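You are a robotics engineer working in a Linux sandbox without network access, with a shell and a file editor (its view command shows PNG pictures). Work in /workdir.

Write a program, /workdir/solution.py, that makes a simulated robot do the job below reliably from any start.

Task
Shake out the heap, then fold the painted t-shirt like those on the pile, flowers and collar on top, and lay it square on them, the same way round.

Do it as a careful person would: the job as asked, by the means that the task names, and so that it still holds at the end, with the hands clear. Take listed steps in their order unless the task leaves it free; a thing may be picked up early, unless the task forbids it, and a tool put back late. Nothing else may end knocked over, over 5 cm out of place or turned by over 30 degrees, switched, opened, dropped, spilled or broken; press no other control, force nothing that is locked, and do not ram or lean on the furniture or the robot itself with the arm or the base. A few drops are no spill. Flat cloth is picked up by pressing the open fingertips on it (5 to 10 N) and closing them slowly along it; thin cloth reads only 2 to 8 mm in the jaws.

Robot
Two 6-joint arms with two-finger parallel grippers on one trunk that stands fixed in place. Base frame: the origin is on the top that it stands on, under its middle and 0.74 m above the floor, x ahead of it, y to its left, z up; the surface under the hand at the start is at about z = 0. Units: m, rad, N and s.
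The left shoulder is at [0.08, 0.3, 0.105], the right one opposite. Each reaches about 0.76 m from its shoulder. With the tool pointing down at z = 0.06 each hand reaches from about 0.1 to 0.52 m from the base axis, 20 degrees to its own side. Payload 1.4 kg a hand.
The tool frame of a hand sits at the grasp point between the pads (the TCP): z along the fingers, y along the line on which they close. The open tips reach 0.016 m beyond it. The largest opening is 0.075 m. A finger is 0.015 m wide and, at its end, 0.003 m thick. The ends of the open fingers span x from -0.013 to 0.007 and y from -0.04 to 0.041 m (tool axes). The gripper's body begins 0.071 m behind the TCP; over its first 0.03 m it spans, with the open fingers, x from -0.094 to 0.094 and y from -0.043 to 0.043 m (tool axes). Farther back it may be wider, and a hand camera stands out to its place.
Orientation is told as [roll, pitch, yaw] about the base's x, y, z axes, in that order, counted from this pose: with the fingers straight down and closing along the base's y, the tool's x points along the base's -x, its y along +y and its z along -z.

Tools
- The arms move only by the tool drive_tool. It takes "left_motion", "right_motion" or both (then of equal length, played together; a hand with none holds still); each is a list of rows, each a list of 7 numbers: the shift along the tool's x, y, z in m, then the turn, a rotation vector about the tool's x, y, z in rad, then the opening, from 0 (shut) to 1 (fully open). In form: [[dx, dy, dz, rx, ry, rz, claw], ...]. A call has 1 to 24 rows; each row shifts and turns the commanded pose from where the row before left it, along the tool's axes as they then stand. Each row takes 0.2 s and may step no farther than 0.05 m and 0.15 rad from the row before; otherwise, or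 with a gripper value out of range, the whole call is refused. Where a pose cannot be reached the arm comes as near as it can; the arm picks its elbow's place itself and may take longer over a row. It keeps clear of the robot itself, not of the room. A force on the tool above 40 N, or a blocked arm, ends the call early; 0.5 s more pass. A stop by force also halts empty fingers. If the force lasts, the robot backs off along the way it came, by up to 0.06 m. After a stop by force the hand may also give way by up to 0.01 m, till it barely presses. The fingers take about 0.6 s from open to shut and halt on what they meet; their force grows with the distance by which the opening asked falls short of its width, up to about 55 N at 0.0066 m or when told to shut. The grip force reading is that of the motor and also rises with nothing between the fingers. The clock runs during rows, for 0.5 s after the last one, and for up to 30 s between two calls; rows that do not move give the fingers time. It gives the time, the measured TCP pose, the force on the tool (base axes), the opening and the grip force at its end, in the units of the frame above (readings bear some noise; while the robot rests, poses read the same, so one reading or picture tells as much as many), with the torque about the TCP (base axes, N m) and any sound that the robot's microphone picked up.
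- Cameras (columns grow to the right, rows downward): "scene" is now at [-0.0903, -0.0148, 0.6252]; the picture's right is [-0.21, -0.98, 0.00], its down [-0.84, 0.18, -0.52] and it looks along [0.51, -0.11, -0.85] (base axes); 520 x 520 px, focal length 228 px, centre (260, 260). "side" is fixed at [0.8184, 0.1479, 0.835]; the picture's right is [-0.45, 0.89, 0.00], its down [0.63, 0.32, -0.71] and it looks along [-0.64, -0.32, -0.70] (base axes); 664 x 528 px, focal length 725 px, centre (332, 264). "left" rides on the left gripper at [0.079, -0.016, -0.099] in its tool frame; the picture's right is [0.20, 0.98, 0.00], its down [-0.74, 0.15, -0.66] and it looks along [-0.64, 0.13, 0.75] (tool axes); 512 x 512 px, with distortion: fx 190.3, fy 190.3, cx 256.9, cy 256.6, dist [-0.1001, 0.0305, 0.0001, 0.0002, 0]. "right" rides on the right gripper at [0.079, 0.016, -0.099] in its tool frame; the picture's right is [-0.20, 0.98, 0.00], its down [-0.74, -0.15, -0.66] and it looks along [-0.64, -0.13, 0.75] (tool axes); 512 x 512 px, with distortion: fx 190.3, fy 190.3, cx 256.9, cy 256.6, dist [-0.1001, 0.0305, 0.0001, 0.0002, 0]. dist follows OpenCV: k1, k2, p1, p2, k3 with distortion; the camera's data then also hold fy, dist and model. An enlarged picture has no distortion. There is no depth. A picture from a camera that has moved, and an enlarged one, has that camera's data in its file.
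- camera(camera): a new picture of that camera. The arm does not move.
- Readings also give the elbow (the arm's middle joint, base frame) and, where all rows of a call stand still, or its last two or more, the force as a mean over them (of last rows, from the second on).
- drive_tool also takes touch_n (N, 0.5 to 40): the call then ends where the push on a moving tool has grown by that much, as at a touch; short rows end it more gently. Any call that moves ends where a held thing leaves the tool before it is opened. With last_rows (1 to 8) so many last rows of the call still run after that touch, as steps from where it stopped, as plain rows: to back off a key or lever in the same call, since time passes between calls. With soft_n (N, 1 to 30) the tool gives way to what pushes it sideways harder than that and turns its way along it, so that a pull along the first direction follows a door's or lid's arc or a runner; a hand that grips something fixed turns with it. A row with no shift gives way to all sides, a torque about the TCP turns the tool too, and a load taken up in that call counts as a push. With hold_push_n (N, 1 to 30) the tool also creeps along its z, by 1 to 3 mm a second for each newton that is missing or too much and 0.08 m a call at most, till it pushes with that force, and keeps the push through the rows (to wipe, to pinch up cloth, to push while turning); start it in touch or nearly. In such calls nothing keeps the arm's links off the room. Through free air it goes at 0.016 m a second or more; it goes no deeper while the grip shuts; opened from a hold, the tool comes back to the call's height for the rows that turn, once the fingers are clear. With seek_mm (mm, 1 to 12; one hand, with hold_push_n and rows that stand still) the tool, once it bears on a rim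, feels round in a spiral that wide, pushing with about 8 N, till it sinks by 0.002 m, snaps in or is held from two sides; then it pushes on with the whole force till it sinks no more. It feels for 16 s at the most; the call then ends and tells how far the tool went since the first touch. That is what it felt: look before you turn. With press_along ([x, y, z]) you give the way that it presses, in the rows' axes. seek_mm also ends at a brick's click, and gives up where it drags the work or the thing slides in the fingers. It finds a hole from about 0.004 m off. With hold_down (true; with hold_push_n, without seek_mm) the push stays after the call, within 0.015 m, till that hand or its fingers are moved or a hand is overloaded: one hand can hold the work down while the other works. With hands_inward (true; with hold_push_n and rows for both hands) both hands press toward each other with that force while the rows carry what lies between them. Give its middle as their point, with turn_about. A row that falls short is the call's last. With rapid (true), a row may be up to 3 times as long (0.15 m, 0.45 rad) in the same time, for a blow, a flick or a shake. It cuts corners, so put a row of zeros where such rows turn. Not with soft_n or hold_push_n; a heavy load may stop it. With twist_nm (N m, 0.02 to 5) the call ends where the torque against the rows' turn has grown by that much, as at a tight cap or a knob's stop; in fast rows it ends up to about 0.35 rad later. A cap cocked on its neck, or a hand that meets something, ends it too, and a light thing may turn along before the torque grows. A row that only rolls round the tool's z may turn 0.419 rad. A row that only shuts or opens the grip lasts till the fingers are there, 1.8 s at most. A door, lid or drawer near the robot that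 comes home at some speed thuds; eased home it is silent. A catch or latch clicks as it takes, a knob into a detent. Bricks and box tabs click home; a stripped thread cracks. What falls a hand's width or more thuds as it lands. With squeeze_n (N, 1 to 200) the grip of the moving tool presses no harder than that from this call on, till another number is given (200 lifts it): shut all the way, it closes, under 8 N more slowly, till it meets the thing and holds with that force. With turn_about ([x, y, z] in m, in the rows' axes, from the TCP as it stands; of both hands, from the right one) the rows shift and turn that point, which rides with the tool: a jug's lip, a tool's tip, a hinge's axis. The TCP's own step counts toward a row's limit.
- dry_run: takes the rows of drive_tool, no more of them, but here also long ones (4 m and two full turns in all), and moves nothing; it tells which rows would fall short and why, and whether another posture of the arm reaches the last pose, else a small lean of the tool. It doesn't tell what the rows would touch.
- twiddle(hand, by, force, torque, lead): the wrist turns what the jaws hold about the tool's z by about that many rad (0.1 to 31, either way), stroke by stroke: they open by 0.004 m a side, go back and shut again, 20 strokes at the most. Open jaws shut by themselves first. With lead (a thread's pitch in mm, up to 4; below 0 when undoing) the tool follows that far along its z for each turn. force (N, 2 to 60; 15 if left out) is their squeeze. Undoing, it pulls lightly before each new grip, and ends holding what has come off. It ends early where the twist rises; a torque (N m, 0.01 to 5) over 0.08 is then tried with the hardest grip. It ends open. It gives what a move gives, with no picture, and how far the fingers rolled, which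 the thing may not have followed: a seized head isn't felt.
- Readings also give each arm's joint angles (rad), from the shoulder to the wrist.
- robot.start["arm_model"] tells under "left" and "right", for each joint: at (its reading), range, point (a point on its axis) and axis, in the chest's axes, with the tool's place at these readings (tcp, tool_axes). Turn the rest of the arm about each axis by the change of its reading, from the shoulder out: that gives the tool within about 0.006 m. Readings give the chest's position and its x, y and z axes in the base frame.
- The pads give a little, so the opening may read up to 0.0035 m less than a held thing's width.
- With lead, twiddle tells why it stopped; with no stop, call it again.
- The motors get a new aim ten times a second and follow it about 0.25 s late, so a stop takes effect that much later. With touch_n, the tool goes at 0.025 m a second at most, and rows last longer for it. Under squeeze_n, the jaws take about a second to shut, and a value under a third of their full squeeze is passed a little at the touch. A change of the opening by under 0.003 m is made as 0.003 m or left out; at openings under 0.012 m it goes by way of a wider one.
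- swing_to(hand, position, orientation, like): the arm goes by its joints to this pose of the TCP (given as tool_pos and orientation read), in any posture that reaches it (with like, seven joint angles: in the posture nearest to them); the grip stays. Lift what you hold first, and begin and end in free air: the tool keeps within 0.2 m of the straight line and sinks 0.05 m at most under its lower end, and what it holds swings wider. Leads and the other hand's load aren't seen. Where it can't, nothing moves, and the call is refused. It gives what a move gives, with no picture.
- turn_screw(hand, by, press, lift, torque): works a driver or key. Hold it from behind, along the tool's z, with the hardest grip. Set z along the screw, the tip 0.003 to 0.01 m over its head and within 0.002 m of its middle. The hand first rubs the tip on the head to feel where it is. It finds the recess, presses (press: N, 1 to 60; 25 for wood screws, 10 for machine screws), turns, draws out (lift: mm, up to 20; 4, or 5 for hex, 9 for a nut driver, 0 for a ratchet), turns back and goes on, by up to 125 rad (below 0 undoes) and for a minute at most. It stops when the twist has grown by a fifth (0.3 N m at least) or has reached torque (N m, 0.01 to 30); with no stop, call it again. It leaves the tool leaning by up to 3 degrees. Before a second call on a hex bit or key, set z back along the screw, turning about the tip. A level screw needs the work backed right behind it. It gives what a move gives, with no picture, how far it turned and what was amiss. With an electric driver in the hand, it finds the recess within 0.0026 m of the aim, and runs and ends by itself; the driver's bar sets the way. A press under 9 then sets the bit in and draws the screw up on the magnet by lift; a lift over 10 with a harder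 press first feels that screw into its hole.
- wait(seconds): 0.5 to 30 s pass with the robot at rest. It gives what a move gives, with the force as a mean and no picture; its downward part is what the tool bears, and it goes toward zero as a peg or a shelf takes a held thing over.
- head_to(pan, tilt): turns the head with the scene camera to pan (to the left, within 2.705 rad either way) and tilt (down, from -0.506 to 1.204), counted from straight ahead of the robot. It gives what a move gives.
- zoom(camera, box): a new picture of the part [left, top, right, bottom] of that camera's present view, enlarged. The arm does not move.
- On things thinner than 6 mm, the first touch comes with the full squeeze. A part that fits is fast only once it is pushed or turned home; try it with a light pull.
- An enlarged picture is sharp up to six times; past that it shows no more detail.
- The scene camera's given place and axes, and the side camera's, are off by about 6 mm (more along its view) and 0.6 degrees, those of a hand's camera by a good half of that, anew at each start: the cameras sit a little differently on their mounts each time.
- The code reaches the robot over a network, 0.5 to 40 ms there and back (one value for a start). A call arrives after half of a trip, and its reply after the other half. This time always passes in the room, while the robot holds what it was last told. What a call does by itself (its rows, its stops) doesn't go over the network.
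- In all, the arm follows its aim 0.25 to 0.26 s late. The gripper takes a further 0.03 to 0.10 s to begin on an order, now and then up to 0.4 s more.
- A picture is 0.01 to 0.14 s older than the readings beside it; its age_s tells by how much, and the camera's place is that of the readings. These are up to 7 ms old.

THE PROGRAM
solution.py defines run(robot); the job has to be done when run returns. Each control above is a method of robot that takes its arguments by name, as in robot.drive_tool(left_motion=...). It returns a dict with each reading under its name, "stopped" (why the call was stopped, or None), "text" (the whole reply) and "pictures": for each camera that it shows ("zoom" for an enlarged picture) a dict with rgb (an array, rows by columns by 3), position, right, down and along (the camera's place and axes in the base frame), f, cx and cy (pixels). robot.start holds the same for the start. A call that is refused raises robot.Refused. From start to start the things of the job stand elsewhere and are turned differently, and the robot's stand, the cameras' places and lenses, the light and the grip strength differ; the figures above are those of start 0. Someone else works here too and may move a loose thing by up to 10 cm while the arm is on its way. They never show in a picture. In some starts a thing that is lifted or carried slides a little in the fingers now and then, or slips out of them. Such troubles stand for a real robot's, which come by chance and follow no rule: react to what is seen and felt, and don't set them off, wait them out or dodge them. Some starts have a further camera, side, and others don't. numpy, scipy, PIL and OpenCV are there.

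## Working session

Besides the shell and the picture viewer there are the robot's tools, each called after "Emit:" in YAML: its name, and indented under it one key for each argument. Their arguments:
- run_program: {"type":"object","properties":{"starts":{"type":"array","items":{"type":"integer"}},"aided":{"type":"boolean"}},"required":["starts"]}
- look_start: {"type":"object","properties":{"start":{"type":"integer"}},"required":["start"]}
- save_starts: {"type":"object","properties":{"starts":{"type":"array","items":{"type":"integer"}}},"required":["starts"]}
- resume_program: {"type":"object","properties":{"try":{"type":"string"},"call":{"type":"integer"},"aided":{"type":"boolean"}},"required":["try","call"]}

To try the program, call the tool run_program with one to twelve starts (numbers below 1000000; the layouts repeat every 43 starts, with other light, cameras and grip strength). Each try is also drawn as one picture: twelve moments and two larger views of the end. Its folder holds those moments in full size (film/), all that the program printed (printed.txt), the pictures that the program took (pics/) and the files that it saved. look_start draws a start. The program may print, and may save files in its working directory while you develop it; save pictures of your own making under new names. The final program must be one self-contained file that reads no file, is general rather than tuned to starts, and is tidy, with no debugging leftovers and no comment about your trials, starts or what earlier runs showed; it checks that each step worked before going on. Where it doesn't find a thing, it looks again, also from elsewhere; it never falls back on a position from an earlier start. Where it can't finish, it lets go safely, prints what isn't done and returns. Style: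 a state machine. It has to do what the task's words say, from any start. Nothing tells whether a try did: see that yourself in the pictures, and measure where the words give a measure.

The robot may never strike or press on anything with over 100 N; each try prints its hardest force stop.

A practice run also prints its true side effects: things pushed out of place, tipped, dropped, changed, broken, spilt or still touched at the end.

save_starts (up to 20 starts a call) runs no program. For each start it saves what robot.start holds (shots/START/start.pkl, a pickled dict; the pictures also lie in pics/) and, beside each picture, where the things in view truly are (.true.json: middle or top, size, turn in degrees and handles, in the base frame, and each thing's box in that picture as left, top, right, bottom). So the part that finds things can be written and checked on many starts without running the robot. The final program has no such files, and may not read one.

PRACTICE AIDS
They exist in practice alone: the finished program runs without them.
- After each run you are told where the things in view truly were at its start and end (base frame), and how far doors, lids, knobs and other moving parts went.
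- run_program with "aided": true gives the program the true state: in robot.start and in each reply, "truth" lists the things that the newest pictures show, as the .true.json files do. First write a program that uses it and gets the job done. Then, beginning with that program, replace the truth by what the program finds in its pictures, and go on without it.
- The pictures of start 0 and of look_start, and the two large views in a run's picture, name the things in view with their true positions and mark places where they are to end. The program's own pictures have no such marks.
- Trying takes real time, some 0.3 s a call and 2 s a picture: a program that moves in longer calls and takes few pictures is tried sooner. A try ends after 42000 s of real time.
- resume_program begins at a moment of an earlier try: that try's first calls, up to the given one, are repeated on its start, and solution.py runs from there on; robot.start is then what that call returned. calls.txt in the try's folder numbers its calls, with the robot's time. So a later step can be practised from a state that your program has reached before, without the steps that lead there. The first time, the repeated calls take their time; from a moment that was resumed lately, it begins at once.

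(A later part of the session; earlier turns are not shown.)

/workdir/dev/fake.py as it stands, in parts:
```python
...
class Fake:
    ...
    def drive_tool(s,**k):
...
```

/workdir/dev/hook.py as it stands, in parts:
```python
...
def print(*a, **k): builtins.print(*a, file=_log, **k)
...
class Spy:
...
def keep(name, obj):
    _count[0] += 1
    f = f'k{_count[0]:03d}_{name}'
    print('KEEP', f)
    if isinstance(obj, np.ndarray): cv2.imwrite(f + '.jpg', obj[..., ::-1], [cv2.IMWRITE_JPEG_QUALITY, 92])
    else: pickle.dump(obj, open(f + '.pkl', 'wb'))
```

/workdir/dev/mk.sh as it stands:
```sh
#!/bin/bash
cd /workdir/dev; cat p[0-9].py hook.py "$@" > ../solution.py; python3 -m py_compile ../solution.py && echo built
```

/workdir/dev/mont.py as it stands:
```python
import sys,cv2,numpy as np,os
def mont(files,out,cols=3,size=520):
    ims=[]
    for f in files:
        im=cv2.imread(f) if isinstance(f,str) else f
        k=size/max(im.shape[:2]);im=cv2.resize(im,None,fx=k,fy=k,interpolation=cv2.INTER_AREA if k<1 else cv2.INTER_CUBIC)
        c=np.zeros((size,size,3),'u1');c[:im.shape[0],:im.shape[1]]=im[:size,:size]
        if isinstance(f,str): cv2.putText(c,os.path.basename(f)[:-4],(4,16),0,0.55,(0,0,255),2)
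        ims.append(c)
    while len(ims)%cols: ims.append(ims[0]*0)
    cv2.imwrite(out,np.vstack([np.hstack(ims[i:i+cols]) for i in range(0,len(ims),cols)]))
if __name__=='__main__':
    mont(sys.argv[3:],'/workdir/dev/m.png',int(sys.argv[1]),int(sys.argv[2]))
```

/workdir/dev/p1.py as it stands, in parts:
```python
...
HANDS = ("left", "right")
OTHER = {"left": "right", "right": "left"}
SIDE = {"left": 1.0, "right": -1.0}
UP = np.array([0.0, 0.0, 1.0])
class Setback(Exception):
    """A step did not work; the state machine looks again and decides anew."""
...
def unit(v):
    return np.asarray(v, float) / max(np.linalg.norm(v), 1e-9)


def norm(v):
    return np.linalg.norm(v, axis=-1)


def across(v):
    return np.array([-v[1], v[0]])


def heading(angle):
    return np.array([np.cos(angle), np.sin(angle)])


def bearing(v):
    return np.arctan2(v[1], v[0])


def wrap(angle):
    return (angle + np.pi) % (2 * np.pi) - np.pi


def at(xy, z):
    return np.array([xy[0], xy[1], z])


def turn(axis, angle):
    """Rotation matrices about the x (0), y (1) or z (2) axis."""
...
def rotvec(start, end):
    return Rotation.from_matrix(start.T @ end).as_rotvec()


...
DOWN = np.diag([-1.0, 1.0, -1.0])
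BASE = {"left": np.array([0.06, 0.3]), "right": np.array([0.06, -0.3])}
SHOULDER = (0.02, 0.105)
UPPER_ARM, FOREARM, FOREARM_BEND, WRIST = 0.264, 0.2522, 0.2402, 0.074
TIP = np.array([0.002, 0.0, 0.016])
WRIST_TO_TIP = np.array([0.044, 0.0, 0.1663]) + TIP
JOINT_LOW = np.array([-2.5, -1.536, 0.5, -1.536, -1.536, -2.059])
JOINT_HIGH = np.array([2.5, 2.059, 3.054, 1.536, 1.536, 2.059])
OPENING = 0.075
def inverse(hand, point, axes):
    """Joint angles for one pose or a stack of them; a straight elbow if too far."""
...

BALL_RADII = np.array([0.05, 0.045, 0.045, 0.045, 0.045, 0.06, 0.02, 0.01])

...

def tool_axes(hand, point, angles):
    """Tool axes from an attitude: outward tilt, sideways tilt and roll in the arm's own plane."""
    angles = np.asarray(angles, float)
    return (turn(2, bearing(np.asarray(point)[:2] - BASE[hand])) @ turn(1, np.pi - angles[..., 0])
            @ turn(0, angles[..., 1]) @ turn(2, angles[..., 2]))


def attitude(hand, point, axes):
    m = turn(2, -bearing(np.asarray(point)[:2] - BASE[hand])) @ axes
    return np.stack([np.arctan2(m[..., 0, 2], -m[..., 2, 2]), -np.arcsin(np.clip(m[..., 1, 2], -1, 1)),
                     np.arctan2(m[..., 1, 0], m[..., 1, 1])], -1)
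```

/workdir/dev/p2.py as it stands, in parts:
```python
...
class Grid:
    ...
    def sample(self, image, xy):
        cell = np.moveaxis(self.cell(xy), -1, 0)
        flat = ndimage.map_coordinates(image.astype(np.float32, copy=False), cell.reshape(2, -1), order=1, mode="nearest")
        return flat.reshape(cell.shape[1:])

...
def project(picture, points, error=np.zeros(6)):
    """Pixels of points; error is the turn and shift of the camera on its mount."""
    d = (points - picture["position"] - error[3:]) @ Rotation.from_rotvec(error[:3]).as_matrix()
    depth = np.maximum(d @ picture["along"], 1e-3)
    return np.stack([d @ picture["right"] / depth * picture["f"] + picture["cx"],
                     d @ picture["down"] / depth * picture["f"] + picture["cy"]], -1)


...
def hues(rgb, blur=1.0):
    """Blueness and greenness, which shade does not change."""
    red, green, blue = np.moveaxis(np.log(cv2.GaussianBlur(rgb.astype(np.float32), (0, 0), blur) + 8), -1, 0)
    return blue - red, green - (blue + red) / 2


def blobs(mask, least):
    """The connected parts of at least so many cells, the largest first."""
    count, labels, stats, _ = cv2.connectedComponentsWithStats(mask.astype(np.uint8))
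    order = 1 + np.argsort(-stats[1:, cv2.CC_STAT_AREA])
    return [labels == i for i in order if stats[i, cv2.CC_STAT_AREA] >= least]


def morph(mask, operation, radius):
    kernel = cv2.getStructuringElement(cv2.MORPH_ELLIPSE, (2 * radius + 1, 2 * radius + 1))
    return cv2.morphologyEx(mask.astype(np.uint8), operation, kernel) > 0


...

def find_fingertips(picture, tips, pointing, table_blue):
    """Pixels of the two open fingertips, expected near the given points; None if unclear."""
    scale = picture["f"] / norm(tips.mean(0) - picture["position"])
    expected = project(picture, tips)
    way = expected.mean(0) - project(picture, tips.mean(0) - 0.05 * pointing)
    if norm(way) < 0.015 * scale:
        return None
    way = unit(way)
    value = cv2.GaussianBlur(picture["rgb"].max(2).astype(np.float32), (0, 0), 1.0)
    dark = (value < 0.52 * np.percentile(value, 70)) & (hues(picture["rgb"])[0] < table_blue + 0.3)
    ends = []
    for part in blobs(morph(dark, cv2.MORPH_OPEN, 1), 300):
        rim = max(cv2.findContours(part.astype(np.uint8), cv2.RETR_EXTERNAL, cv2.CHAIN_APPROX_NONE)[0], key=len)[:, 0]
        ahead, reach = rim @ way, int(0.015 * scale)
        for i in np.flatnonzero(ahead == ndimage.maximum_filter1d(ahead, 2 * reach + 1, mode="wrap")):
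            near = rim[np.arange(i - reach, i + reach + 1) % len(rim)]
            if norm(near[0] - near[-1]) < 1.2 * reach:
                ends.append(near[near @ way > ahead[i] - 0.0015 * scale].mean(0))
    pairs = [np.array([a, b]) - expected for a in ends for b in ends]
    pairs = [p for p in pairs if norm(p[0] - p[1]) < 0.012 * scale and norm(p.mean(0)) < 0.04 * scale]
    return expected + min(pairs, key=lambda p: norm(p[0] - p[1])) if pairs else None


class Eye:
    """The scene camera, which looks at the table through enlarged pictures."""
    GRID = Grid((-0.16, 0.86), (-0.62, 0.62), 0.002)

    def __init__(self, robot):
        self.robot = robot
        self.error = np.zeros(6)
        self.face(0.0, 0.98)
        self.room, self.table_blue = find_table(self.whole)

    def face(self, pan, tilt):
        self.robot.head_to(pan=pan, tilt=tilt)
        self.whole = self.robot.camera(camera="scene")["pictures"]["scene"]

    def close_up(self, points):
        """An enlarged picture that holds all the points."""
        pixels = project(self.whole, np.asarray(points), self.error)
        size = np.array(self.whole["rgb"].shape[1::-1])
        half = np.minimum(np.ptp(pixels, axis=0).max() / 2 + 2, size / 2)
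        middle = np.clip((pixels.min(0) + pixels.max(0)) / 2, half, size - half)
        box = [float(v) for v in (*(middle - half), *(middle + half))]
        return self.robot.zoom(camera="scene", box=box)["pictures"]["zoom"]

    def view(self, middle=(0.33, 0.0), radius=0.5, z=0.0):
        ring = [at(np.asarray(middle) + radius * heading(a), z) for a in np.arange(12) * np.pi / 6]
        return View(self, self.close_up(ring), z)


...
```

```bash
cd /workdir/dev; python3 - <<'E'
s=open('p1.py').read()
a=s.index('BALL_RADII = ');b=s.index('def tool_axes')
s=s[:a]+'''BALLS = np.array([0.095, 0.046, 0.035, 0.055, 0.05, 0.05, 0.04, 0.048, 0.035, 0.046, 0.05, 0.037, 0.015, 0.012])
POLE = np.array([[0.0, 0.0, 0.02], [-0.01, 0.0, 0.08], [-0.025, 0.0, 0.16], [-0.04, 0.0, 0.24], [-0.055, 0.0, 0.32]])
POLE_BALLS = np.array([0.06, 0.04, 0.04, 0.03, 0.025])


def forward(hand, q):
    """Fingertip point, tool axes and the middles of the balls that wrap the arm from foot to tip."""
    swing = q[..., 0]

    def link(length, angle):
        return length * np.stack([np.sin(angle) * np.cos(swing), np.sin(angle) * np.sin(swing), np.cos(angle)], -1)

    fore = q[..., 1] + q[..., 2]
    pitch = fore + q[..., 3]
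    axes = turn(2, swing) @ turn(1, pitch) @ turn(0, q[..., 4]) @ turn(2, q[..., 5])
    shoulder = at(BASE[hand], SHOULDER[1]) + link(SHOULDER[0], np.pi / 2 + 0 * swing)
    elbow = shoulder + link(UPPER_ARM, q[..., 1])
    hump = elbow + link(0.04, fore - np.pi / 2)
    end = elbow + link(FOREARM, fore - FOREARM_BEND)
    wrist = end + link(WRIST, pitch)
    tip = wrist + axes @ WRIST_TO_TIP
    balls = [at(BASE[hand], 0.02) + 0 * tip, shoulder, (2 * shoulder + elbow) / 3, (shoulder + 2 * elbow) / 3,
             hump, (2 * hump + end) / 3, (hump + 2 * end) / 3, end, wrist, wrist + link(0.04, pitch - np.pi / 2),
             tip + axes @ [-0.048, 0, -0.11], tip + axes @ [-0.017, 0, -0.056],
             tip + axes @ [0.077, -0.016 * SIDE[hand], -0.115], tip + axes @ [0, 0, -0.006]]
    return tip, axes, np.stack(balls, -2)


def gap(these, their_radii, those, radii):
    """The least gap between two sets of balls."""
    return (norm(these[..., :, None, :] - those[..., None, :, :]) - their_radii[:, None] - radii).min((-1, -2))


def crowding(left, right):
    """By how much the two arms in these poses come too near each other."""
    balls = [forward(hand, inverse(hand, *pose))[2] for hand, pose in zip(HANDS, (left, right))]
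    return (0.012 - gap(balls[0], BALLS, balls[1], BALLS)).clip(0)


class Room:
    """The table top as four edges, and the walls that stand along some of them."""
    SHELF_DEPTH, SHELF_HEIGHT = 0.115, 0.435

    def __init__(self, normals, offsets, walled):
        self.normals, self.offsets, self.walled = normals, offsets, walled

    def inside(self, xy):
        """How far points lie inside the table's edges."""
        return (self.offsets - np.asarray(xy)[..., :2] @ self.normals.T).min(-1)

    def clearance(self, balls):
        """The least gap between the arm and a wall, or a shelf that the wall may carry."""
        apart = self.offsets[self.walled] - balls[..., 4:, :2] @ self.normals[self.walled].T
        beside, below = apart - self.SHELF_DEPTH, self.SHELF_HEIGHT - balls[..., 4:, 2:]
        shelf = np.where((beside > 0) & (below > 0), np.hypot(beside, below), np.maximum(beside, below))
        return (np.minimum(apart - 0.02, shelf) - BALLS[4:, None]).min((-1, -2), initial=1.0)

    def fault(self, hand, point, axes):
        """Zero where the arm can take a pose in safety, else a measure of what is amiss."""
        q = inverse(hand, point, axes)
        tip, _, balls = forward(hand, q)
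        limits = np.maximum(JOINT_LOW + 0.08 - q, q - JOINT_HIGH + 0.08).clip(0).sum(-1)
        low = (BALLS[4:-1] - 0.005 - balls[..., 4:-1, 2]).clip(0).max(-1)
        own = np.minimum(gap(balls[..., 7:, :], BALLS[7:], balls[..., :4, :], BALLS[:4]) - 0.008,
                         gap(balls[..., 4:, :], BALLS[4:], POLE, POLE_BALLS) - 0.012)
        return (0.3 * limits + (norm(tip - point) - 1e-4).clip(0) + low
                + (-self.clearance(balls)).clip(0) + (-own).clip(0))

    def lean(self, hand, point, angles):
        """The attitude leant in or out as little as lets the arm reach the point, and the fault left."""
        angles = np.clip(angles, [-1.2, -1.3, -1.9], [2.2, 1.3, 1.9])
        if self.fault(hand, point, tool_axes(hand, point, angles)) == 0:
            return angles, 0.0
        options = np.tile(angles, (90, 1))
        options[:, 0] = np.linspace(-0.7, 2.0, 90)
        faults = self.fault(hand, point, tool_axes(hand, point, options))
        best = np.argmin(faults * 60 + np.abs(options[:, 0] - angles[0]))
        return options[best], faults[best]


'''+s[b:]
open('p1.py','w').write(s)

s=open('p2.py').read()
a=s.index('def find_fingertips');b=s.index('class Eye')
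s=s[:a]+'''def find_fingertip(picture, tip, pointing, table_blue):
    """The pixel where the shut fingers end, expected near the given point; None if unclear."""
    scale = picture["f"] / norm(tip - picture["position"])
    expected = project(picture, tip)
    way = unit(expected - project(picture, tip - 0.05 * pointing))
    value = cv2.GaussianBlur(picture["rgb"].max(2).astype(np.float32), (0, 0), 1.2)
    dark = (value < 0.5 * np.percentile(value, 80)) & (hues(picture["rgb"])[0] < table_blue + 0.35)
    for part in blobs(morph(dark, cv2.MORPH_OPEN, 2), 1000)[:1]:
        ahead, aside = ((np.argwhere(part)[:, ::-1] - expected) @ np.array([way, across(way)]).T / scale).T
        near = (np.abs(ahead) < 0.04) & (np.abs(aside) < 0.032)
        end = ahead[near].max(initial=-1.0)
        if abs(end) < 0.033 and np.ptp(aside[near & (ahead > end - 0.008)]) < 0.022:
            return expected + scale * (way * end + across(way) * aside[near & (ahead > end - 0.0015)].mean())
    return None


'''+s[b:]
s=s.replace('''    def view(self, middle''','''    def hidden(self, points, balls, radii):
        """Which points lie behind any of the balls."""
        rays, rims = points - self.whole["position"], balls - self.whole["position"]
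        cosines = (rays / norm(rays)[..., None]) @ (rims / norm(rims)[:, None]).T
        return (cosines > np.sqrt(1 - (radii / norm(rims)) ** 2)).any(-1)

    def view(self, middle''')
open('p2.py','w').write(s)
E
cat > p3.py <<'E'


# ------------------------------------------------------------------ motion

def leg(step=0.048, rows=1, curved=False, **goals):
    """A stretch of way, straight or curved round the arm's foot.

    Each hand's goal is (point, axes, jaw), with None for no change.
    """
    return step, rows, curved, goals


class Arms:
    """Both arms, commanded by where their fingertips are to be."""

    def __init__(self, robot, room):
        self.robot, self.room = robot, room
        self.reply = robot.start
        self.error = {hand: np.zeros(9) for hand in HANDS}
        self.sent = {hand: self.reading(hand) for hand in HANDS}
        self.wish = {hand: self.sent[hand][1] for hand in HANDS}
        self.jaw = {hand: OPENING for hand in HANDS}

    def reading(self, hand):
        roll, pitch, yaw = self.reply[hand + "_orientation"]
        axes = turn(2, yaw) @ turn(1, pitch) @ turn(0, roll) @ DOWN
        return np.array(self.reply[hand + "_tool_pos"]) + axes @ TIP, axes

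    @staticmethod
    def corrected(hand, pose, error):
        """The true pose behind a reading, given offsets of the joints and a shift."""
        tip, axes, _ = forward(hand, inverse(hand, *pose) + error[:6])
        return tip + error[6:], axes

    def uncorrected(self, hand, point, axes):
        error = self.error[hand]
        return forward(hand, inverse(hand, point - error[6:], axes) - error[:6])[:2]

    def pose(self, hand):
        return self.corrected(hand, self.reading(hand), self.error[hand])

    def aim(self, hand):
        return self.corrected(hand, self.sent[hand], self.error[hand])

    def balls(self, hand):
        return forward(hand, inverse(hand, *self.pose(hand)))[2]

    def width(self, hand):
        return self.reply[hand + "_grip_width"]

    def stretch(self, hand, start, end, count, curved):
        """Poses along a leg, each leant as far as reach and walls demand."""
        poses = []
        a, b = start[0][:2] - BASE[hand], end[0][:2] - BASE[hand]
        for share in np.arange(1, count + 1) / count:
            point = start[0] + share * (end[0] - start[0])
            if curved:
                point[:2] = BASE[hand] + (heading(bearing(a) + share * (bearing(b) - bearing(a)))
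                                          * (norm(a) + share * (norm(b) - norm(a))))
            angles, _ = self.room.lean(hand, point, start[1] + share * (end[1] - start[1]))
            poses.append((point, tool_axes(hand, point, angles)))
        return poses

    def plan(self, legs):
        """The poses of each hand row by row, its last wish for axes, and the worst fault on the way."""
        ways = {hand: [(*self.aim(hand), self.jaw[hand])] for hand in HANDS}
        wishes = dict(self.wish)
        for step, count, curved, goals in legs:
            most = 0.3 if step > 0.05 else 0.14
            ends = {}
            for hand, (point, wish, _) in goals.items():
                if point is None and wish is None:
                    continue
                here, axes, _ = ways[hand][-1]
                point = here if point is None else np.asarray(point, float)
                wishes[hand] = wishes[hand] if wish is None else wish
                now, angles = attitude(hand, here, axes), attitude(hand, point, wishes[hand])
                if wish is None:
                    angles[2] = now[2] + wrap(angles[2] - now[2])
                ends[hand] = (here, now), (point, self.room.lean(hand, point, angles)[0])
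                count = max(count, int(np.ceil(norm(point - here) / step)))
            for _ in range(3):
                poses = {hand: self.stretch(hand, *ends[hand], count, curved) if hand in ends
                         else [ways[hand][-1][:2]] * count for hand in HANDS}
                turned = max(norm(rotvec(a[1], b[1])) for hand in HANDS
                             for a, b in zip(ways[hand][-1:] + poses[hand], poses[hand]))
                if turned <= most or count > 16:
                    break
                count = min(int(np.ceil(count * turned / most)), count + 8)
            for hand in HANDS:
                first, last = ways[hand][-1][2], goals.get(hand, [None])[-1]
                jaws = np.linspace(first, first if last is None else last, len(poses[hand]) + 1)[1:]
                ways[hand] += [(*pose, jaw) for pose, jaw in zip(poses[hand], jaws)]
        stacks = [[np.array(part) for part in zip(*ways[hand])][:2] for hand in HANDS]
        faults = [self.room.fault(hand, *stack) for hand, stack in zip(HANDS, stacks)] + [crowding(*stacks)]
        moved = [hand for hand in HANDS if any(hand in each[-1] for each in legs)]
        return {hand: ways[hand][1:] for hand in moved}, wishes, max((f - f[0]).max() for f in faults)

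    def rows(self, ways, most_shift, most_turn):
        """Relative rows for drive_tool; a step that is too long is cut up."""
        rows = {hand: [] for hand in ways}
        last = {hand: (self.sent[hand][0] - self.sent[hand][1] @ TIP, self.sent[hand][1]) for hand in ways}
        for poses in zip(*ways.values()):
            goals = {hand: (point - axes @ TIP, axes, jaw) for hand, (point, axes, jaw) in zip(ways, poses)}
            parts = int(max(max(norm(goals[hand][0] - last[hand][0]) / most_shift,
                                norm(rotvec(last[hand][1], goals[hand][1])) / most_turn) for hand in ways)) + 1
            for hand, (point, axes, jaw) in goals.items():
                shift, spin = (point - last[hand][0]) / parts, rotvec(last[hand][1], axes) / parts
                frame = last[hand][1]
                for _ in range(parts):
                    rows[hand].append([float(v) for v in (*(frame.T @ shift), *spin, np.clip(jaw / OPENING, 0, 1))])
                    frame = frame @ Rotation.from_rotvec(spin).as_matrix()
                last[hand] = point, axes
        return rows

    def move(self, *legs, **options):
        self.move_best([legs], **options)

    def move_best(self, routes, **options):
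        """Play the first clear one of the routes, else the best if it is nearly clear."""
        plans = []
        for legs in routes:
            plans.append((*self.plan(legs), any(each[0] > 0.05 for each in legs)))
            if plans[-1][2] < 0.002:
                break
        ways, wishes, fault, rapid = min(plans, key=lambda plan: plan[2])
        if fault > 0.02:
            raise Setback("the arms have no clear way")
        ways = {hand: [(*self.uncorrected(hand, point, axes), jaw) for point, axes, jaw in way]
                for hand, way in ways.items()}
        rows = self.rows(ways, *((0.149, 0.449) if rapid else (0.0499, 0.149)))
        self.wish = wishes
        if rapid:
            options["rapid"] = True
        for first in range(0, max(map(len, rows.values())), 24):
            part = {hand + "_motion": rows[hand][first:first + 24] for hand in rows}
            self.reply = self.robot.drive_tool(**part, **options)
            short = [hand for hand in ways if hand + " hand out of reach" in self.reply["text"]]
            if self.reply["stopped"] or short:
                for hand in ways:
                    self.sent[hand], self.jaw[hand] = self.reading(hand), part[hand + "_motion"][-1][6] * OPENING
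                raise Setback(self.reply["stopped"] or "a hand fell short")
        for hand, way in ways.items():
            self.sent[hand], self.jaw[hand] = way[-1][:2], way[-1][2]

    def give(self, hand, pose):
        """How far the soft joints let the fingertips rise for each newton from below."""
        q = inverse(hand, *pose)
        levers = (forward(hand, q + 0.01 * np.eye(6))[0][:, 2] - forward(hand, q)[0][2]) / 0.01
        return levers ** 2 @ (1 / np.array([80.0, 80.0, 80.0, 10.0, 10.0, 10.0]))

    def pinch_options(self, hand, point, closing, slack=0.3):
        """Axes with both fingertips level and closing near a direction, the best first, and their costs."""
        swerve, flip, tilt = (a.ravel() for a in np.meshgrid(
            np.radians(np.arange(-90, 90, 10)), [0, np.pi], np.radians(np.arange(-54, 55, 6))))
        axes = turn(2, bearing(closing) - np.pi / 2 + swerve + flip) @ turn(1, tilt) @ DOWN
        faults = self.room.fault(hand, point, axes) + self.room.fault(hand, point + 0.03 * UP, axes)
        roll = attitude(hand, point, axes)[:, 2]
        costs = 1000 * faults + 0.1 * (swerve / slack) ** 2 + 2 * tilt ** 2 + 0.1 * roll ** 2 + 100 * (np.abs(roll) > 1.85)
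        order = np.argsort(costs)
        return axes[order], costs[order]

    def travel(self, *then, **goals):
        """Go up if low, then round the arms' feet to goals in free air, by a detour if need be."""
        lifts = {hand: (at(self.aim(hand)[0], 0.09), None, None) for hand in goals if self.aim(hand)[0][2] < 0.07}
        first = [leg(0.07, **lifts)] if lifts else []
        routes = [[leg(0.08, curved=True, **goals)]]
        for radius, inward in ((0.3, 0.0), (0.42, 0.0), (0.3, 0.5), (0.24, 0.0), (0.4, 0.5)):
            bends = {}
            for hand, (point, axes, jaw) in goals.items():
                here, now = self.aim(hand)
                swing = (bearing(here[:2] - BASE[hand]) + bearing(point[:2] - BASE[hand])) / 2 - SIDE[hand] * inward
                middle = at(BASE[hand] + radius * heading(swing), max(min(here[2], point[2]), 0.1))
                angles = (attitude(hand, here, now) + attitude(hand, point, axes)) / 2
                bends[hand] = middle, tool_axes(hand, middle, angles), jaw
            routes.append([leg(0.08, curved=True, **bends), leg(0.08, curved=True, **goals)])
        if len(goals) == 2:
            routes += [[leg(0.08, curved=True, **{hand: goals[hand]}) for hand in order] for order in (HANDS, HANDS[::-1])]
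        self.move_best([[*first, *route, *then] for route in routes])

    def park(self, *hands):
        """Take hands out of the scene camera's view of the table."""
        goals = {}
        for hand in hands or HANDS:
            for x, y, z in ((0.14, 0.5, 0.09), (0.26, 0.38, 0.09), (0.29, 0.3, 0.09), (0.4, 0.3, 0.085), (0.42, 0.24, 0.085)):
                point = np.array([x, SIDE[hand] * y, z])
                way = np.linspace(at(BASE[hand] + [0.3, 0], z), point, 8)[1:]
                if all(self.room.fault(hand, p, tool_axes(hand, p, np.zeros(3))) < 0.001 for p in way):
                    break
            if norm(self.aim(hand)[0] - point) > 0.02:
                goals[hand] = point, tool_axes(hand, point, np.zeros(3)), None
        if goals:
            self.travel(**goals)


def calibrate(arms, eye, view):
    """Touch free spots of the table in view of the camera, and fit the arms' and the camera's errors."""
    grid, room = eye.GRID, eye.room
    free = np.minimum(-grid.depth(view.cloth) - 0.055, room.inside(grid.xy) - 0.05)
    spots = np.mgrid[0.13:0.6:0.03, -0.3:0.31:0.03].reshape(2, -1).T
    spots = spots[grid.sample(free, spots) > 0]
    touches = []
    for hand in HANDS:
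        options = []
        for xy in spots:
            angles, fault = room.lean(hand, at(xy, 0.03), np.zeros(3))
            pose = at(xy, 0), tool_axes(hand, xy, angles)
            balls = forward(hand, inverse(hand, *pose))[2]
            covers = np.vstack([np.delete(balls, [11, 13], 0), arms.balls(OTHER[hand])])
            radii = np.r_[np.delete(BALLS, [11, 13]), BALLS] + 0.022
            poses = {hand: pose, OTHER[hand]: arms.aim(OTHER[hand])}
            if (fault + room.fault(hand, *pose) + crowding(poses["left"], poses["right"]) == 0 and abs(angles[0]) < 0.5
                    and not eye.hidden(pose[0], covers, radii)):
                options.append(pose)
        tried, good = [], 0
        while options and good < 5 and len(tried) < 8:
            apart = [min([norm(point - t) for t in tried], default=-norm(point - [0.3, 0, 0])) for point, _ in options]
            point, axes = options.pop(int(np.argmax(apart)))
            tried.append(point)
            depth = 0.008 + 5 * arms.give(hand, (point, axes))
            try:
                arms.travel(leg(0.03, **{hand: (point + 0.03 * UP, None, None)}),
                            leg(0.006, **{hand: (point - depth * UP, None, None)}), **{hand: (point + 0.1 * UP, axes, 0.0)})
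            except Setback:
                continue
            pose = arms.reading(hand)
            picture = eye.close_up([pose[0] + 0.07 * at(heading(k * np.pi / 2), 0) for k in range(4)])
            pixel = find_fingertip(picture, pose[0], pose[1][:, 2], eye.table_blue)
            touches.append((hand, pose, picture, pixel))
            good += pixel is not None
        arms.park(hand)
    fit_errors(arms, eye, touches)
    return touches


def fit_errors(arms, eye, touches):
    spread = np.array([0.01] * 3 + [0.006] * 3 + ([0.015, 0.015, 0.02, 0.04, 0.04, 0.03] + [0.003] * 3) * 2)

    def misfit(x):
        errors = dict(zip(HANDS, x[6:].reshape(2, 9)))
        gaps = np.zeros((len(touches), 3))
        for row, (hand, pose, picture, pixel) in zip(gaps, touches):
            point, _ = Arms.corrected(hand, pose, errors[hand])
            row[2] = point[2]
            if pixel is not None:
                row[:2] = (project(picture, point, x[:6]) - pixel) * norm(point - picture["position"]) / picture["f"]
        return gaps.ravel() / 0.0015

    def soft(x):
        gaps = misfit(x * spread)
        return np.r_[gaps / (1 + (gaps / 3) ** 2) ** 0.25, x]

    x = least_squares(soft, np.zeros(24), max_nfev=12).x * spread
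    eye.error = x[:6]
    arms.error = dict(zip(HANDS, x[6:].reshape(2, 9)))
    return misfit(x).reshape(-1, 3) * 1.5
E
cat > e1.py <<'E'
def run(robot):
    robot=Spy(robot)
    eye=Eye(robot);arms=Arms(robot,eye.room)
    print(eye.room.normals[0],eye.room.offsets,eye.room.walled)
    arms.park()
    t=calibrate(arms,eye,eye.view())
    keep('cal',dict(t=t,err=eye.error,aerr=arms.error,truth=robot.truth,view=eye.view().picture,whole=eye.whole,tb=eye.table_blue,room=vars(eye.room)))
    print(np.c_[np.array([x[1][0] for x in t])*1000,[x[3] is not None for x in t],fit_errors(arms,eye,t)].round(1));print(eye.error,arms.error)
E
./mk.sh e1.py; for s in 0 2 11 21; do python3 fake.py $s; tail -22 /tmp/fake_start$s/log.txt | cut -c1-100 | grep -A20 KEEP| head -18; done
```

```text
built
KEEP k001_cal
[[ 250.    90.1  -15.5    0.     0.     0.     0.4]
 [ 519.9  -29.9  -35.5    0.     0.     0.    -1.2]
 [ 219.9 -180.   -27.3    0.     0.     0.     1. ]
 [ 249.9  300.   -12.9    0.     0.     0.    -0. ]
 [ 399.9  120.   -19.9    0.     0.     0.    -0.3]
 [ 129.9  -89.9  -20.5    0.     0.     0.    -0.5]
 [ 340.   210.1  -16.     0.     0.     0.     0.3]
 [ 190.   180.2  -12.7    0.     0.     0.    -0.2]
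 [ 249.9   90.   -22.4    0.     0.     0.    -0.7]
 [ 579.9 -120.   -32.8    0.     0.     0.    -0.6]
 [ 249.9 -300.   -12.9    0.     0.     0.    -0. ]
 [ 459.9   60.   -31.4    0.     0.     0.    -0. ]
 [ 400.  -210.   -18.3    0.     0.     0.     0.3]
 [ 189.9 -180.1  -12.6    0.     0.     0.    -0.2]
 [ 129.9  150.   -23.3    0.     0.     0.     0.1]
 [ 160.    -0.1  -16.7    0.     0.     0.     0.6]]
[0. 0. 0. 0. 0. 0.] {'left': array([ 0.   , -0.031, -0.034, -0.042,  0.   ,  0.   ,  0.   ,  0.   , 
KEEP k001_cal
[[ 310.   -30.   -21.4    0.     0.     0.    -0.3]
 [ 250.   300.   -12.9    0.     0.     0.     0.1]
 [ 520.   -30.   -35.5    0.     0.     0.    -1.3]
 [ 130.1 -120.   -22.     0.     0.     0.    -0.4]
 [ 430.1  210.   -19.7    0.     0.     0.     0.2]
 [ 280.1 -180.   -30.2    0.     0.     0.     0.7]
 [ 370.    90.   -19.4    0.     0.     0.     0.2]
 [ 400.1 -119.9  -31.6    0.     0.     0.     0.2]
 [ 310.   -30.   -19.1    0.     0.     0.     0.2]
 [ 490.  -300.   -22.2    0.     0.     0.    -0.6]
 [ 580.   -60.   -36.8    0.     0.     0.    -1.1]
 [ 250.  -270.   -12.9    0.     0.     0.    -0.1]
 [ 400.   150.   -35.3    0.     0.     0.    -0.4]
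 [ 430.  -150.1  -20.5    0.     0.     0.    -0.1]
 [ 190.  -120.   -13.5    0.     0.     0.     0.3]
 [ 580.1 -210.   -30.     0.     0.     0.     1.4]]
[0. 0. 0. 0. 0. 0.] {'left': array([ 0.   , -0.033, -0.032, -0.036, -0.   , -0.   ,  0.   ,  0.   , 
KEEP k001_cal
[[ 309.9    0.   -20.2    0.     0.     0.    -0.2]
 [ 579.9  150.   -31.7    0.     0.     0.     0.9]
 [ 309.9  270.   -14.6    0.     0.     0.     0.2]
 [ 129.9 -150.   -23.5    0.     0.     0.     0.1]
 [ 370.  -180.   -36.8    0.     0.     0.    -0.9]
 [ 519.9  -29.9  -35.6    0.     0.     0.    -0.4]
 [ 429.9  120.1  -21.3    0.     0.     0.    -0.5]
 [ 159.9    0.1  -16.9    0.     0.     0.     0.3]
 [ 310.     0.1  -20.2    0.     0.     0.    -0.2]
 [ 430.  -299.9  -21.     0.     0.     0.     3.7]
 [ 580.   -59.9  -36.9    0.     0.     0.    -1.8]
 [ 220.1 -209.9  -12.9    0.     0.     0.    -0.9]
 [ 400.   150.2  -35.5    0.     0.     0.    -1.1]
 [ 370.  -149.9  -18.1    0.     0.     0.     0. ]
 [ 190.   -59.9  -15.3    0.     0.     0.     0. ]
 [ 460.     0.1  -26.8    0.     0.     0.     1.1]]
[0. 0. 0. 0. 0. 0.] {'left': array([ 0.   , -0.033, -0.033, -0.046, -0.   ,  0.   ,  0.   ,  0.   , 
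KEEP k001_cal
[[ 310.   -30.   -21.4    0.     0.     0.     0. ]
 [ 250.   300.   -12.9    0.     0.     0.     0.2]
 [ 580.    60.   -36.8    0.     0.     0.    -1.2]
 [ 490.   240.1  -22.4    0.     0.     0.    -0.2]
 [ 130.  -119.9  -22.     0.     0.     0.    -0.1]
 [ 460.   -89.9  -34.2    0.     0.     0.    -0.2]
 [ 280.  -179.9  -30.2    0.     0.     0.     1.2]
 [ 430.    90.1  -22.     0.     0.     0.    -0.2]
 [ 310.   -30.   -19.1    0.     0.     0.     0.2]
 [ 520.  -300.   -23.7    0.     0.     0.    -0.2]
 [ 580.   -60.   -36.9    0.     0.     0.    -1. ]
 [ 280.  -270.1  -13.7    0.     0.     0.     1. ]
 [ 400.   150.   -35.4    0.     0.     0.    -0.4]
 [ 430.  -150.1  -20.6    0.     0.     0.    -0.3]
 [ 160.1 -180.   -12.7    0.     0.     0.    -1.3]
 [ 460.1    0.   -26.6    0.     0.     0.     1.4]]
[0. 0. 0. 0. 0. 0.] {'left': array([ 0.   , -0.034, -0.033, -0.038,  0.   ,  0.   ,  0.   ,  0.   , 
```

Emit:
run_program:
  starts: [0,2,7,9,11,21]
  aided: true

```text
start 0: the program ran to its end; ended at 78 s after 39 calls; force stops 0; side effects: none; picture: runs/010_start0/film.png
truly, at the start (base frame, m): painted t-shirt middle [0.298, -0.049, 0.028], its own corners (two of the hem, then the upper outer ends) [[0.298, 0.017, 0.002], [0.222, -0.035, 0.002], [0.205, -0.071, 0.001], [0.365, 0.016, 0.001]], the middle of its top edge [0.305, -0.15, 0.002], 20% lying open; folded blue t-shirt middle [0.589, -0.306, 0.031], turned 146.0 degrees; folded blue t-shirt middle [0.591, -0.314, 0.01], turned 143.0 degrees
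truly, at the end (base frame, m): painted t-shirt middle [0.298, -0.049, 0.028], its own corners (two of the hem, then the upper outer ends) [[0.298, 0.017, 0.002], [0.222, -0.035, 0.002], [0.205, -0.071, 0.001], [0.365, 0.016, 0.001]], the middle of its top edge [0.305, -0.15, 0.002], 20% lying open

start 2: the program ran to its end; ended at 80 s after 39 calls; force stops 0; side effects: none; picture: runs/010_start2/film.png
truly, at the start (base frame, m): painted t-shirt middle [0.194, 0.111, 0.028], its own corners (two of the hem, then the upper outer ends) [[0.149, 0.063, 0.002], [0.24, 0.049, 0.002], [0.278, 0.064, 0.001], [0.101, 0.109, 0.001]], the middle of its top edge [0.258, 0.19, 0.002], 20% lying open; folded blue t-shirt middle [0.542, 0.139, 0.031], turned 162.0 degrees; folded blue t-shirt middle [0.546, 0.131, 0.01], turned 159.0 degrees; pink painted ornament middle [0.412, -0.405, 0.56], turned -110.0 degrees
truly, at the end (base frame, m): painted t-shirt middle [0.194, 0.111, 0.028], its own corners (two of the hem, then the upper outer ends) [[0.149, 0.063, 0.002], [0.24, 0.049, 0.002], [0.278, 0.064, 0.001], [0.101, 0.109, 0.001]], the middle of its top edge [0.258, 0.19, 0.002], 20% lying open; pink painted ornament middle [0.412, -0.405, 0.56], turned -110.0 degrees

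start 7: the program ran to its end; ended at 80 s after 39 calls; force stops 0; side effects: none; picture: runs/010_start7/film.png
truly, at the start (base frame, m): painted t-shirt middle [0.254, -0.009, 0.027], its own corners (two of the hem, then the upper outer ends) [[0.245, -0.003, 0.001], [0.27, -0.056, 0.001], [0.286, -0.092, 0.002], [0.216, 0.075, 0.001]], the middle of its top edge [0.234, -0.114, 0.003], 24% lying open; folded blue t-shirt middle [0.487, -0.223, 0.031], turned 110.0 degrees; folded blue t-shirt middle [0.484, -0.231, 0.01], turned 108.0 degrees
truly, at the end (base frame, m): painted t-shirt middle [0.254, -0.009, 0.027], its own corners (two of the hem, then the upper outer ends) [[0.245, -0.003, 0.001], [0.27, -0.056, 0.001], [0.286, -0.092, 0.002], [0.216, 0.075, 0.001]], the middle of its top edge [0.234, -0.114, 0.003], 24% lying open; folded blue t-shirt middle [0.484, -0.231, 0.01], turned 108.0 degrees; folded blue t-shirt middle [0.487, -0.223, 0.031], turned 110.0 degrees

start 9: the program ran to its end; ended at 80 s after 38 calls; force stops 0; side effects: none; picture: runs/010_start9/film.png
truly, at the start (base frame, m): painted t-shirt middle [0.186, 0.112, 0.027], its own corners (two of the hem, then the upper outer ends) [[0.179, 0.104, 0.001], [0.234, 0.123, 0.001], [0.273, 0.135, 0.002], [0.099, 0.084, 0.001]], the middle of its top edge [0.289, 0.08, 0.003], 24% lying open; folded blue t-shirt middle [0.496, 0.227, 0.031], turned 166.0 degrees; folded blue t-shirt middle [0.5, 0.221, 0.01], turned 164.0 degrees
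truly, at the end (base frame, m): painted t-shirt middle [0.186, 0.112, 0.027], its own corners (two of the hem, then the upper outer ends) [[0.179, 0.104, 0.001], [0.234, 0.123, 0.001], [0.273, 0.135, 0.002], [0.099, 0.084, 0.001]], the middle of its top edge [0.289, 0.08, 0.003], 24% lying open

start 11: the program ran to its end; ended at 80 s after 39 calls; force stops 0; side effects: none; picture: runs/010_start11/film.png
truly, at the start (base frame, m): painted t-shirt middle [0.187, 0.146, 0.027], its own corners (two of the hem, then the upper outer ends) [[0.182, 0.136, 0.001], [0.231, 0.168, 0.001], [0.266, 0.188, 0.002], [0.108, 0.098, 0.001]], the middle of its top edge [0.294, 0.139, 0.003], 24% lying open; folded blue t-shirt middle [0.38, 0.403, 0.031], turned -131.0 degrees; folded blue t-shirt middle [0.388, 0.404, 0.01], turned -134.0 degrees
truly, at the end (base frame, m): painted t-shirt middle [0.187, 0.146, 0.027], its own corners (two of the hem, then the upper outer ends) [[0.182, 0.136, 0.001], [0.231, 0.168, 0.001], [0.266, 0.188, 0.002], [0.108, 0.098, 0.001]], the middle of its top edge [0.294, 0.139, 0.003], 24% lying open; folded blue t-shirt middle [0.38, 0.403, 0.031], turned -131.0 degrees; folded blue t-shirt middle [0.388, 0.404, 0.01], turned -134.0 degrees

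start 21: the program ran to its end; ended at 80 s after 39 calls; force stops 0; side effects: none; picture: runs/010_start21/film.png
truly, at the start (base frame, m): painted t-shirt middle [0.194, 0.111, 0.028], its own corners (two of the hem, then the upper outer ends) [[0.147, 0.065, 0.002], [0.237, 0.048, 0.002], [0.276, 0.061, 0.001], [0.1, 0.112, 0.001]], the middle of its top edge [0.26, 0.188, 0.002], 20% lying open; folded blue t-shirt middle [0.613, 0.212, 0.031], turned -176.0 degrees; folded blue t-shirt middle [0.619, 0.207, 0.01], turned -178.0 degrees
truly, at the end (base frame, m): painted t-shirt middle [0.194, 0.111, 0.028], its own corners (two of the hem, then the upper outer ends) [[0.147, 0.065, 0.002], [0.237, 0.048, 0.002], [0.276, 0.061, 0.001], [0.1, 0.112, 0.001]], the middle of its top edge [0.26, 0.188, 0.002], 20% lying open; pink painted ornament middle [0.412, -0.405, 0.56], turned -110.0 degrees
```

```bash
cd /workdir/runs; grep -c '!!' 010*/log.txt; for s in 0 11; do grep -A14 KEEP 010_start$s/log.txt | cut -c1-200; done; head -14 010_start0/log.txt | cut -c1-150; cat > ../dev/t9.py <<'E'
import pickle,sys
exec(open('/workdir/dev/p1.py').read());exec(open('/workdir/dev/p2.py').read());exec(open('/workdir/dev/p3.py').read())
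from mont import mont
np.set_printoptions(precision=1,suppress=True,linewidth=200)
ims=[]
for s in (0,2,7,9,11,21):
    d=pickle.load(open(f'/workdir/runs/010_start{s}/k001_cal.pkl','rb'))
    class O: pass
    a,e=O(),O();r=fit_errors(a,e,d['t'])
    print(s,sum(t[3] is not None for t in d['t']),len(d['t']),np.abs(r).mean(0),np.abs(r).max(0),np.degrees(e.error[:3]),e.error[3:]*1000,*[np.degrees(a.error[h][:6]) for h in HANDS])
    for h,pose,pic,px in d['t'][::3]:
        im=pic['rgb'][...,::-1].copy()
        cv2.circle(im,tuple(project(pic,pose[0]).astype(int).tolist()),4,(0,255,0),-1)
        if px is not None: cv2.circle(im,tuple(px.astype(int).tolist()),4,(0,0,255),-1)
        ims.append(im[110:410,110:410])
mont(ims[:24],'/workdir/dev/m.png',8,180)
E
cd ../dev; python3 t9.py
```

```text
010_start0/log.txt:0
010_start11/log.txt:0
010_start2/log.txt:0
010_start21/log.txt:0
010_start7/log.txt:0
010_start9/log.txt:3
KEEP k001_cal
[[ 249.8   88.5   -0.2    0.     0.     0.    -0.5]
 [ 549.9    0.2    4.1    0.     0.     0.    -0.3]
 [ 186.8 -178.9    5.7    0.     0.     0.     2.9]
 [ 250.2  302.6   -0.3    0.     0.     0.     0. ]
 [ 430.4  120.4   -1.7    1.    -0.4    0.    -3. ]
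 [ 341.2  210.8   -1.4    0.     0.     0.    -1.8]
 [ 129.   -90.7    2.8    0.     0.     0.     1.6]
 [ 190.4  179.9    0.2    0.     0.     0.     0.7]
 [ 249.1   92.1    2.7    0.     0.     0.     0.3]
 [ 311.  -301.6   -1.4    0.     0.     0.    -1.7]
 [ 579.3  -59.5    2.     0.     0.     0.    -1. ]
 [ 458.2   91.5    3.5    0.     0.     0.     0.6]
 [ 430.5 -149.8   -0.9    0.     0.     0.    -2.9]
 [ 189.6 -179.5   -0.8    0.     0.     0.    -0.2]
KEEP k001_cal
[[ 310.1   -1.4    0.6    1.    -0.6   -1.     0.4]
 [ 577.8  209.3    4.7    1.    -3.6    0.2   -2.4]
 [ 311.1  270.    -1.     0.     0.     0.    -0.3]
 [ 127.5 -150.2    4.5    0.     0.     0.     2.7]
 [ 517.   -32.9    8.6    1.     0.2   -0.5   -0.9]
 [ 309.3 -180.2    9.8    0.     0.     0.     1.8]
 [ 431.4  119.1   -0.9    1.     1.5    1.3   -1.4]
 [ 428.9 -120.6    9.2    1.     2.     0.7    0.3]
 [ 309.7    2.    -2.5    1.     0.     0.3   -0.3]
 [ 431.7 -300.3    4.2    1.     0.7   -0.1   -0. ]
 [ 575.6  -56.5    7.5    0.     0.     0.     0.1]
 [ 221.4 -209.5   -2.1    1.     0.4    0.9    0.6]
 [ 399.8  148.2    6.7    0.     0.     0.    -0.3]
 [ 371.5 -149.5   -2.6    1.    -1.1    0.3   -0.3]
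  [1 head_to wall 1 dt 1.2 t 1.2]
[0.707 0.707] [0.44  0.52  0.41  0.815] [False False  True  True]
  [3 drive_tool wall 1 dt 1.9 t 3.1] L [0.1404, 0.5032, 0.1044] F[0.9, 1.0, 0.6] w 0.0749 R [0.141, -0.5014, 0.1051] F[-0.5, -0.3, 0.6] w 0.0749
  [5 drive_tool wall 5 dt 4.5 t 7.6] L [0.2511, 0.0872, 0.0158] F[1.6, -2.8, 11.1] w 0.0
  [7 drive_tool wall 5 dt 4.8 t 12.4] L [0.5447, 0.0033, 0.019] F[-1.1, -0.6, 13.0] w 0.0
  [9 drive_tool wall 3 dt 4.8 t 17.2] L [0.1864, -0.1773, 0.0217] F[0.8, -3.1, 11.1] w 0.0
  [11 drive_tool wall 3 dt 4.6 t 21.8] L [0.2521, 0.3025, 0.0157] F[-0.8, 0.4, 13.1] w 0.0
  [13 drive_tool wall 3 dt 4.2 t 26.0] L [0.432, 0.1196, 0.0143] F[4.7, -1.7, 10.3] w 0.0
  [15 drive_tool wall 2 dt 3.5 t 29.5] L [0.343, 0.2102, 0.0146] F[1.5, -0.8, 9.0] w 0.0
  [17 drive_tool wall 3 dt 4.4 t 33.9] L [0.1293, -0.0925, 0.0188] F[0.6, -4.4, 12.0] w 0.0
  [19 drive_tool wall 3 dt 4.0 t 37.9] L [0.1918, 0.1786, 0.0162] F[0.8, -0.9, 13.4] w 0.0
  [21 drive_tool wall 2 dt 2.4 t 40.3] L [0.1399, 0.5037, 0.1057] F[-1.5, -3.6, -1.7] w 0.0
  [22 drive_tool wall 3 dt 4.8 t 45.1] R [0.2498, 0.0936, 0.0187] F[2.0, 5.7, 11.5] w 0.0
  [24 drive_tool wall 3 dt 4.1 t 49.2] R [0.313, -0.3015, 0.0146] F[0.9, -0.3, 11.8] w 0.0
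0 1 16 [0.  0.  1.4] [0.4 0.  3.4] [0.7 0.1 0.6] [-1.1  6.9  0.3] [-0.8  0.4 -0.1  0.9  2.7 -0.4] [ 0.   0.7 -0.5 -0.1  0.2 -0. ]
2 9 16 [1.6 0.9 1.4] [8.6 6.5 4.8] [0.1 0.6 0.7] [-7.4 -0.6  5.1] [ 1.   1.  -0.4  3.1  6.  -0.8] [ 0.1  0.2  0.4  2.3 -1.   0.1]
7 6 16 [1.5 0.8 1.5] [9.2 5.7 3.1] [0.8 0.5 1. ] [-7.6  6.7 12. ] [ 1.9  0.4  0.3  3.   5.9 -0.8] [ 0.7  0.3  0.7  2.8 -2.4  0.3]
9 6 13 [2.7 2.5 1.2] [15.2 22.2  2.7] [-0.1 -0.5  1.4] [-10.   -5.4  11.8] [ 2.1  0.5 -0.4  1.3  4.4 -0.6] [-0.9  0.9 -1.7 -1.  -2.6  0.4]
11 10 16 [0.7 0.4 0.8] [3.6 1.8 2.7] [-0.1  0.4  0.3] [-14.5  -1.1   8.2] [-0.2  0.3  0.6  3.4  0.6 -0.1] [ 0.3  0.1  0.2  4.1  0.8 -0.1]
21 8 16 [1.6 0.9 1.8] [15.2  5.5  4. ] [ 0.5  0.5 -0.4] [-3.1  4.2 -3.5] [ 0.4  0.9 -1.1 -0.6  4.3 -0.6] [-0.4  0.2  0.1  0.6 -3.   0.4]
```

View /workdir/dev/m.png

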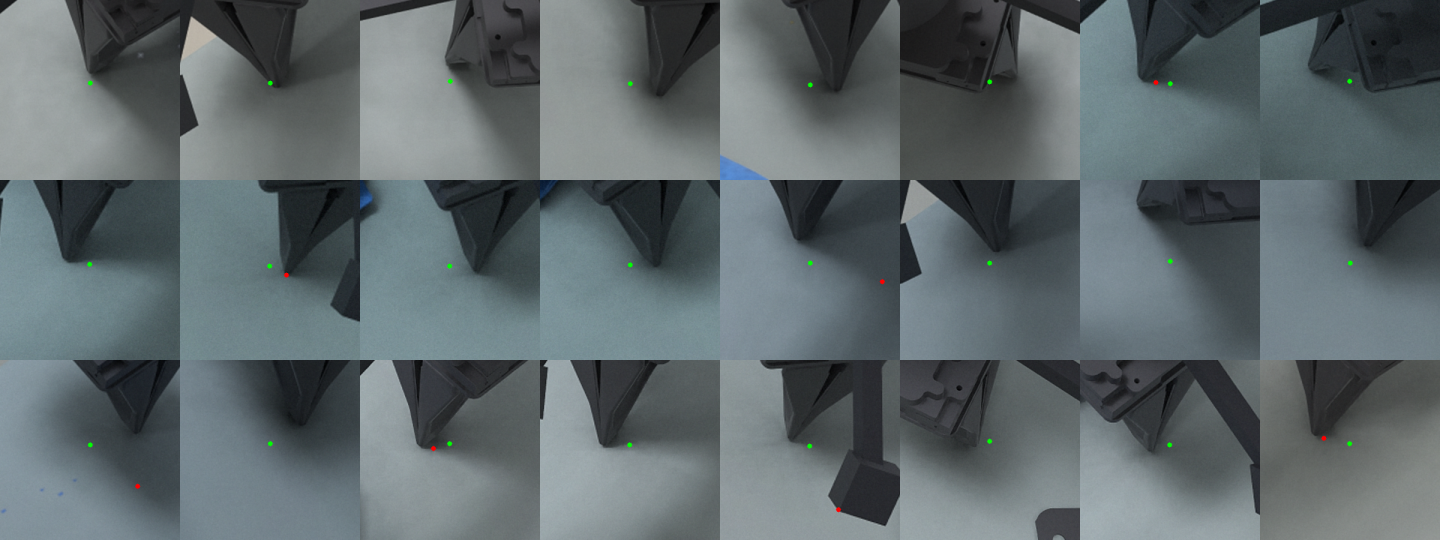

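```bash
cd /workdir/dev; python3 - <<'E'
s=open('p2.py').read()
a=s.index('def find_fingertip');b=s.index('class Eye')
s=s[:a]+'''def find_fingertip(picture, tip, pointing):
    """The pixel where the shut fingers end, as a sharp dark wedge near the given point; None if unclear."""
    expected = project(picture, tip)
    way = unit(expected - project(picture, tip - 0.05 * pointing))
    millimetre = np.array([way, across(way)]) * 0.001 * picture["f"] / norm(tip - picture["position"])
    pixels = expected + np.moveaxis(np.mgrid[-50:50:0.5, -50:50:0.5], 0, -1) @ millimetre
    light = np.log(cv2.GaussianBlur(picture["rgb"].max(2).astype(np.float32), (0, 0), 1.5) + 8)
    light = cv2.remap(light, pixels.astype(np.float32), None, cv2.INTER_LINEAR, borderMode=cv2.BORDER_REPLICATE)

    def beside(ahead, aside):
        return light[40 + 2 * ahead:160 + 2 * ahead, 40 + 2 * aside:160 + 2 * aside]

    inside = np.max([beside(-1, 0), beside(-2, -1), beside(-2, 1), beside(-5, 0), beside(-9, 0)], 0)
    outside = np.min([beside(2, 0), beside(2, -3), beside(2, 3), beside(-1, -7), beside(-1, 7), beside(5, 0)], 0)
    contrast = outside - inside
    if contrast.max() < 0.2:
        return None
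    return pixels[40:160, 40:160][blobs(contrast > 0.75 * contrast.max(), 1)[0]].mean(0)


'''+s[b:]
open('p2.py','w').write(s)
s=open('p3.py').read()
s=s.replace(", pose[1][:, 2], eye.table_blue)",", pose[1][:, 2])")
open('p3.py','w').write(s)
s=open('t9.py').read()
s=s.replace("    class O","    d['t']=[(h,p,pic,find_fingertip(pic,p[0],p[1][:,2])) for h,p,pic,_ in d['t']]\n    class O")
s+="\n"
open('t9.py','w').write(s)
E
python3 t9.py; grep '!!' ../runs/010_start9/log.txt | cut -c1-330
```

```text
0 14 16 [4.  4.9 1.6] [13.2 19.7  3.6] [0.3 0.5 0.8] [ 7.5 -0.9 -7.4] [ 0.   0.1  0.9  0.  -1.7  0.2] [ 0.8  0.3  0.7 -1.3  3.3 -0.5]
2 16 16 [5.7 4.3 2.4] [34.7 19.2  6.3] [-0.5  0.6 -0.1] [  8.1   6.5 -10.8] [-0.1  1.   0.  -0.9 -0.6  0.1] [-1.   0.4 -0.7  3.7 -1.3  0.2]
7 15 16 [3.4 2.4 1.7] [11.6  7.4  4.1] [ 0.6 -0.1  0.5] [-13.   -3.9  -7.3] [ 1.1  0.3  1.   0.7 -0.2  0. ] [-0.9  1.1 -0.6  1.8  0.9 -0.1]
9 13 13 [4.  9.7 1.4] [20.3 31.   2.6] [-0.8 -0.   0.4] [-4.9 -5.7 11. ] [-0.4  0.1  0.5 -0.4 -0.6  0.1] [ 0.5  0.8 -1.6 -0.7  5.7 -0.8]
11 14 16 [3.5 3.5 0.8] [16.6 35.   2.3] [-0.2  0.1 -0.1] [-16.    1.4   3.5] [ 0.4  0.8 -0.3  3.2  2.3 -0.3] [-0.1  0.1  0.2  4.1  0.2 -0.1]
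21 15 16 [2.5 3.4 2.2] [12.9 17.   5.2] [ 0.5  1.1 -0.5] [ 9.7  2.9 -8.7] [-1.2  0.7 -0.3 -2.8 -2.9  0.4] [-1.   0.6 -0.9  1.9 -4.2  0.6]
  [11 drive_tool wall 1 dt 2.0 t 19.0] L [0.2318, -0.1068, 0.109] F[3.0, -3.2, 2.7] w 0.0 !! ['left hand out of reach, approached as far as the arm can: row 7 (row 7: the arm would meet the other arm; short by 0.026 m and 0.07 rad)']
  [12 drive_tool wall 3 dt 4.0 t 23.0] L [0.4129, -0.1663, 0.0607] F[-1.3, 2.3, 11.5] w 0.0 !! ['left hand out of reach, approached as far as the arm can: row 17 (row 17: the arm would meet the other arm; short by 0.006 m and 0.0 rad)']
  [13 drive_tool wall 1 dt 1.2 t 24.2] L [0.3735, -0.1563, 0.068] F[-3.5, 8.7, 3.1] w 0.0 !! ['left hand out of reach, approached as far as the arm can: row 2 (row 2: the arm would meet the other arm; short by 0.009 m and 0.017 rad)']
```

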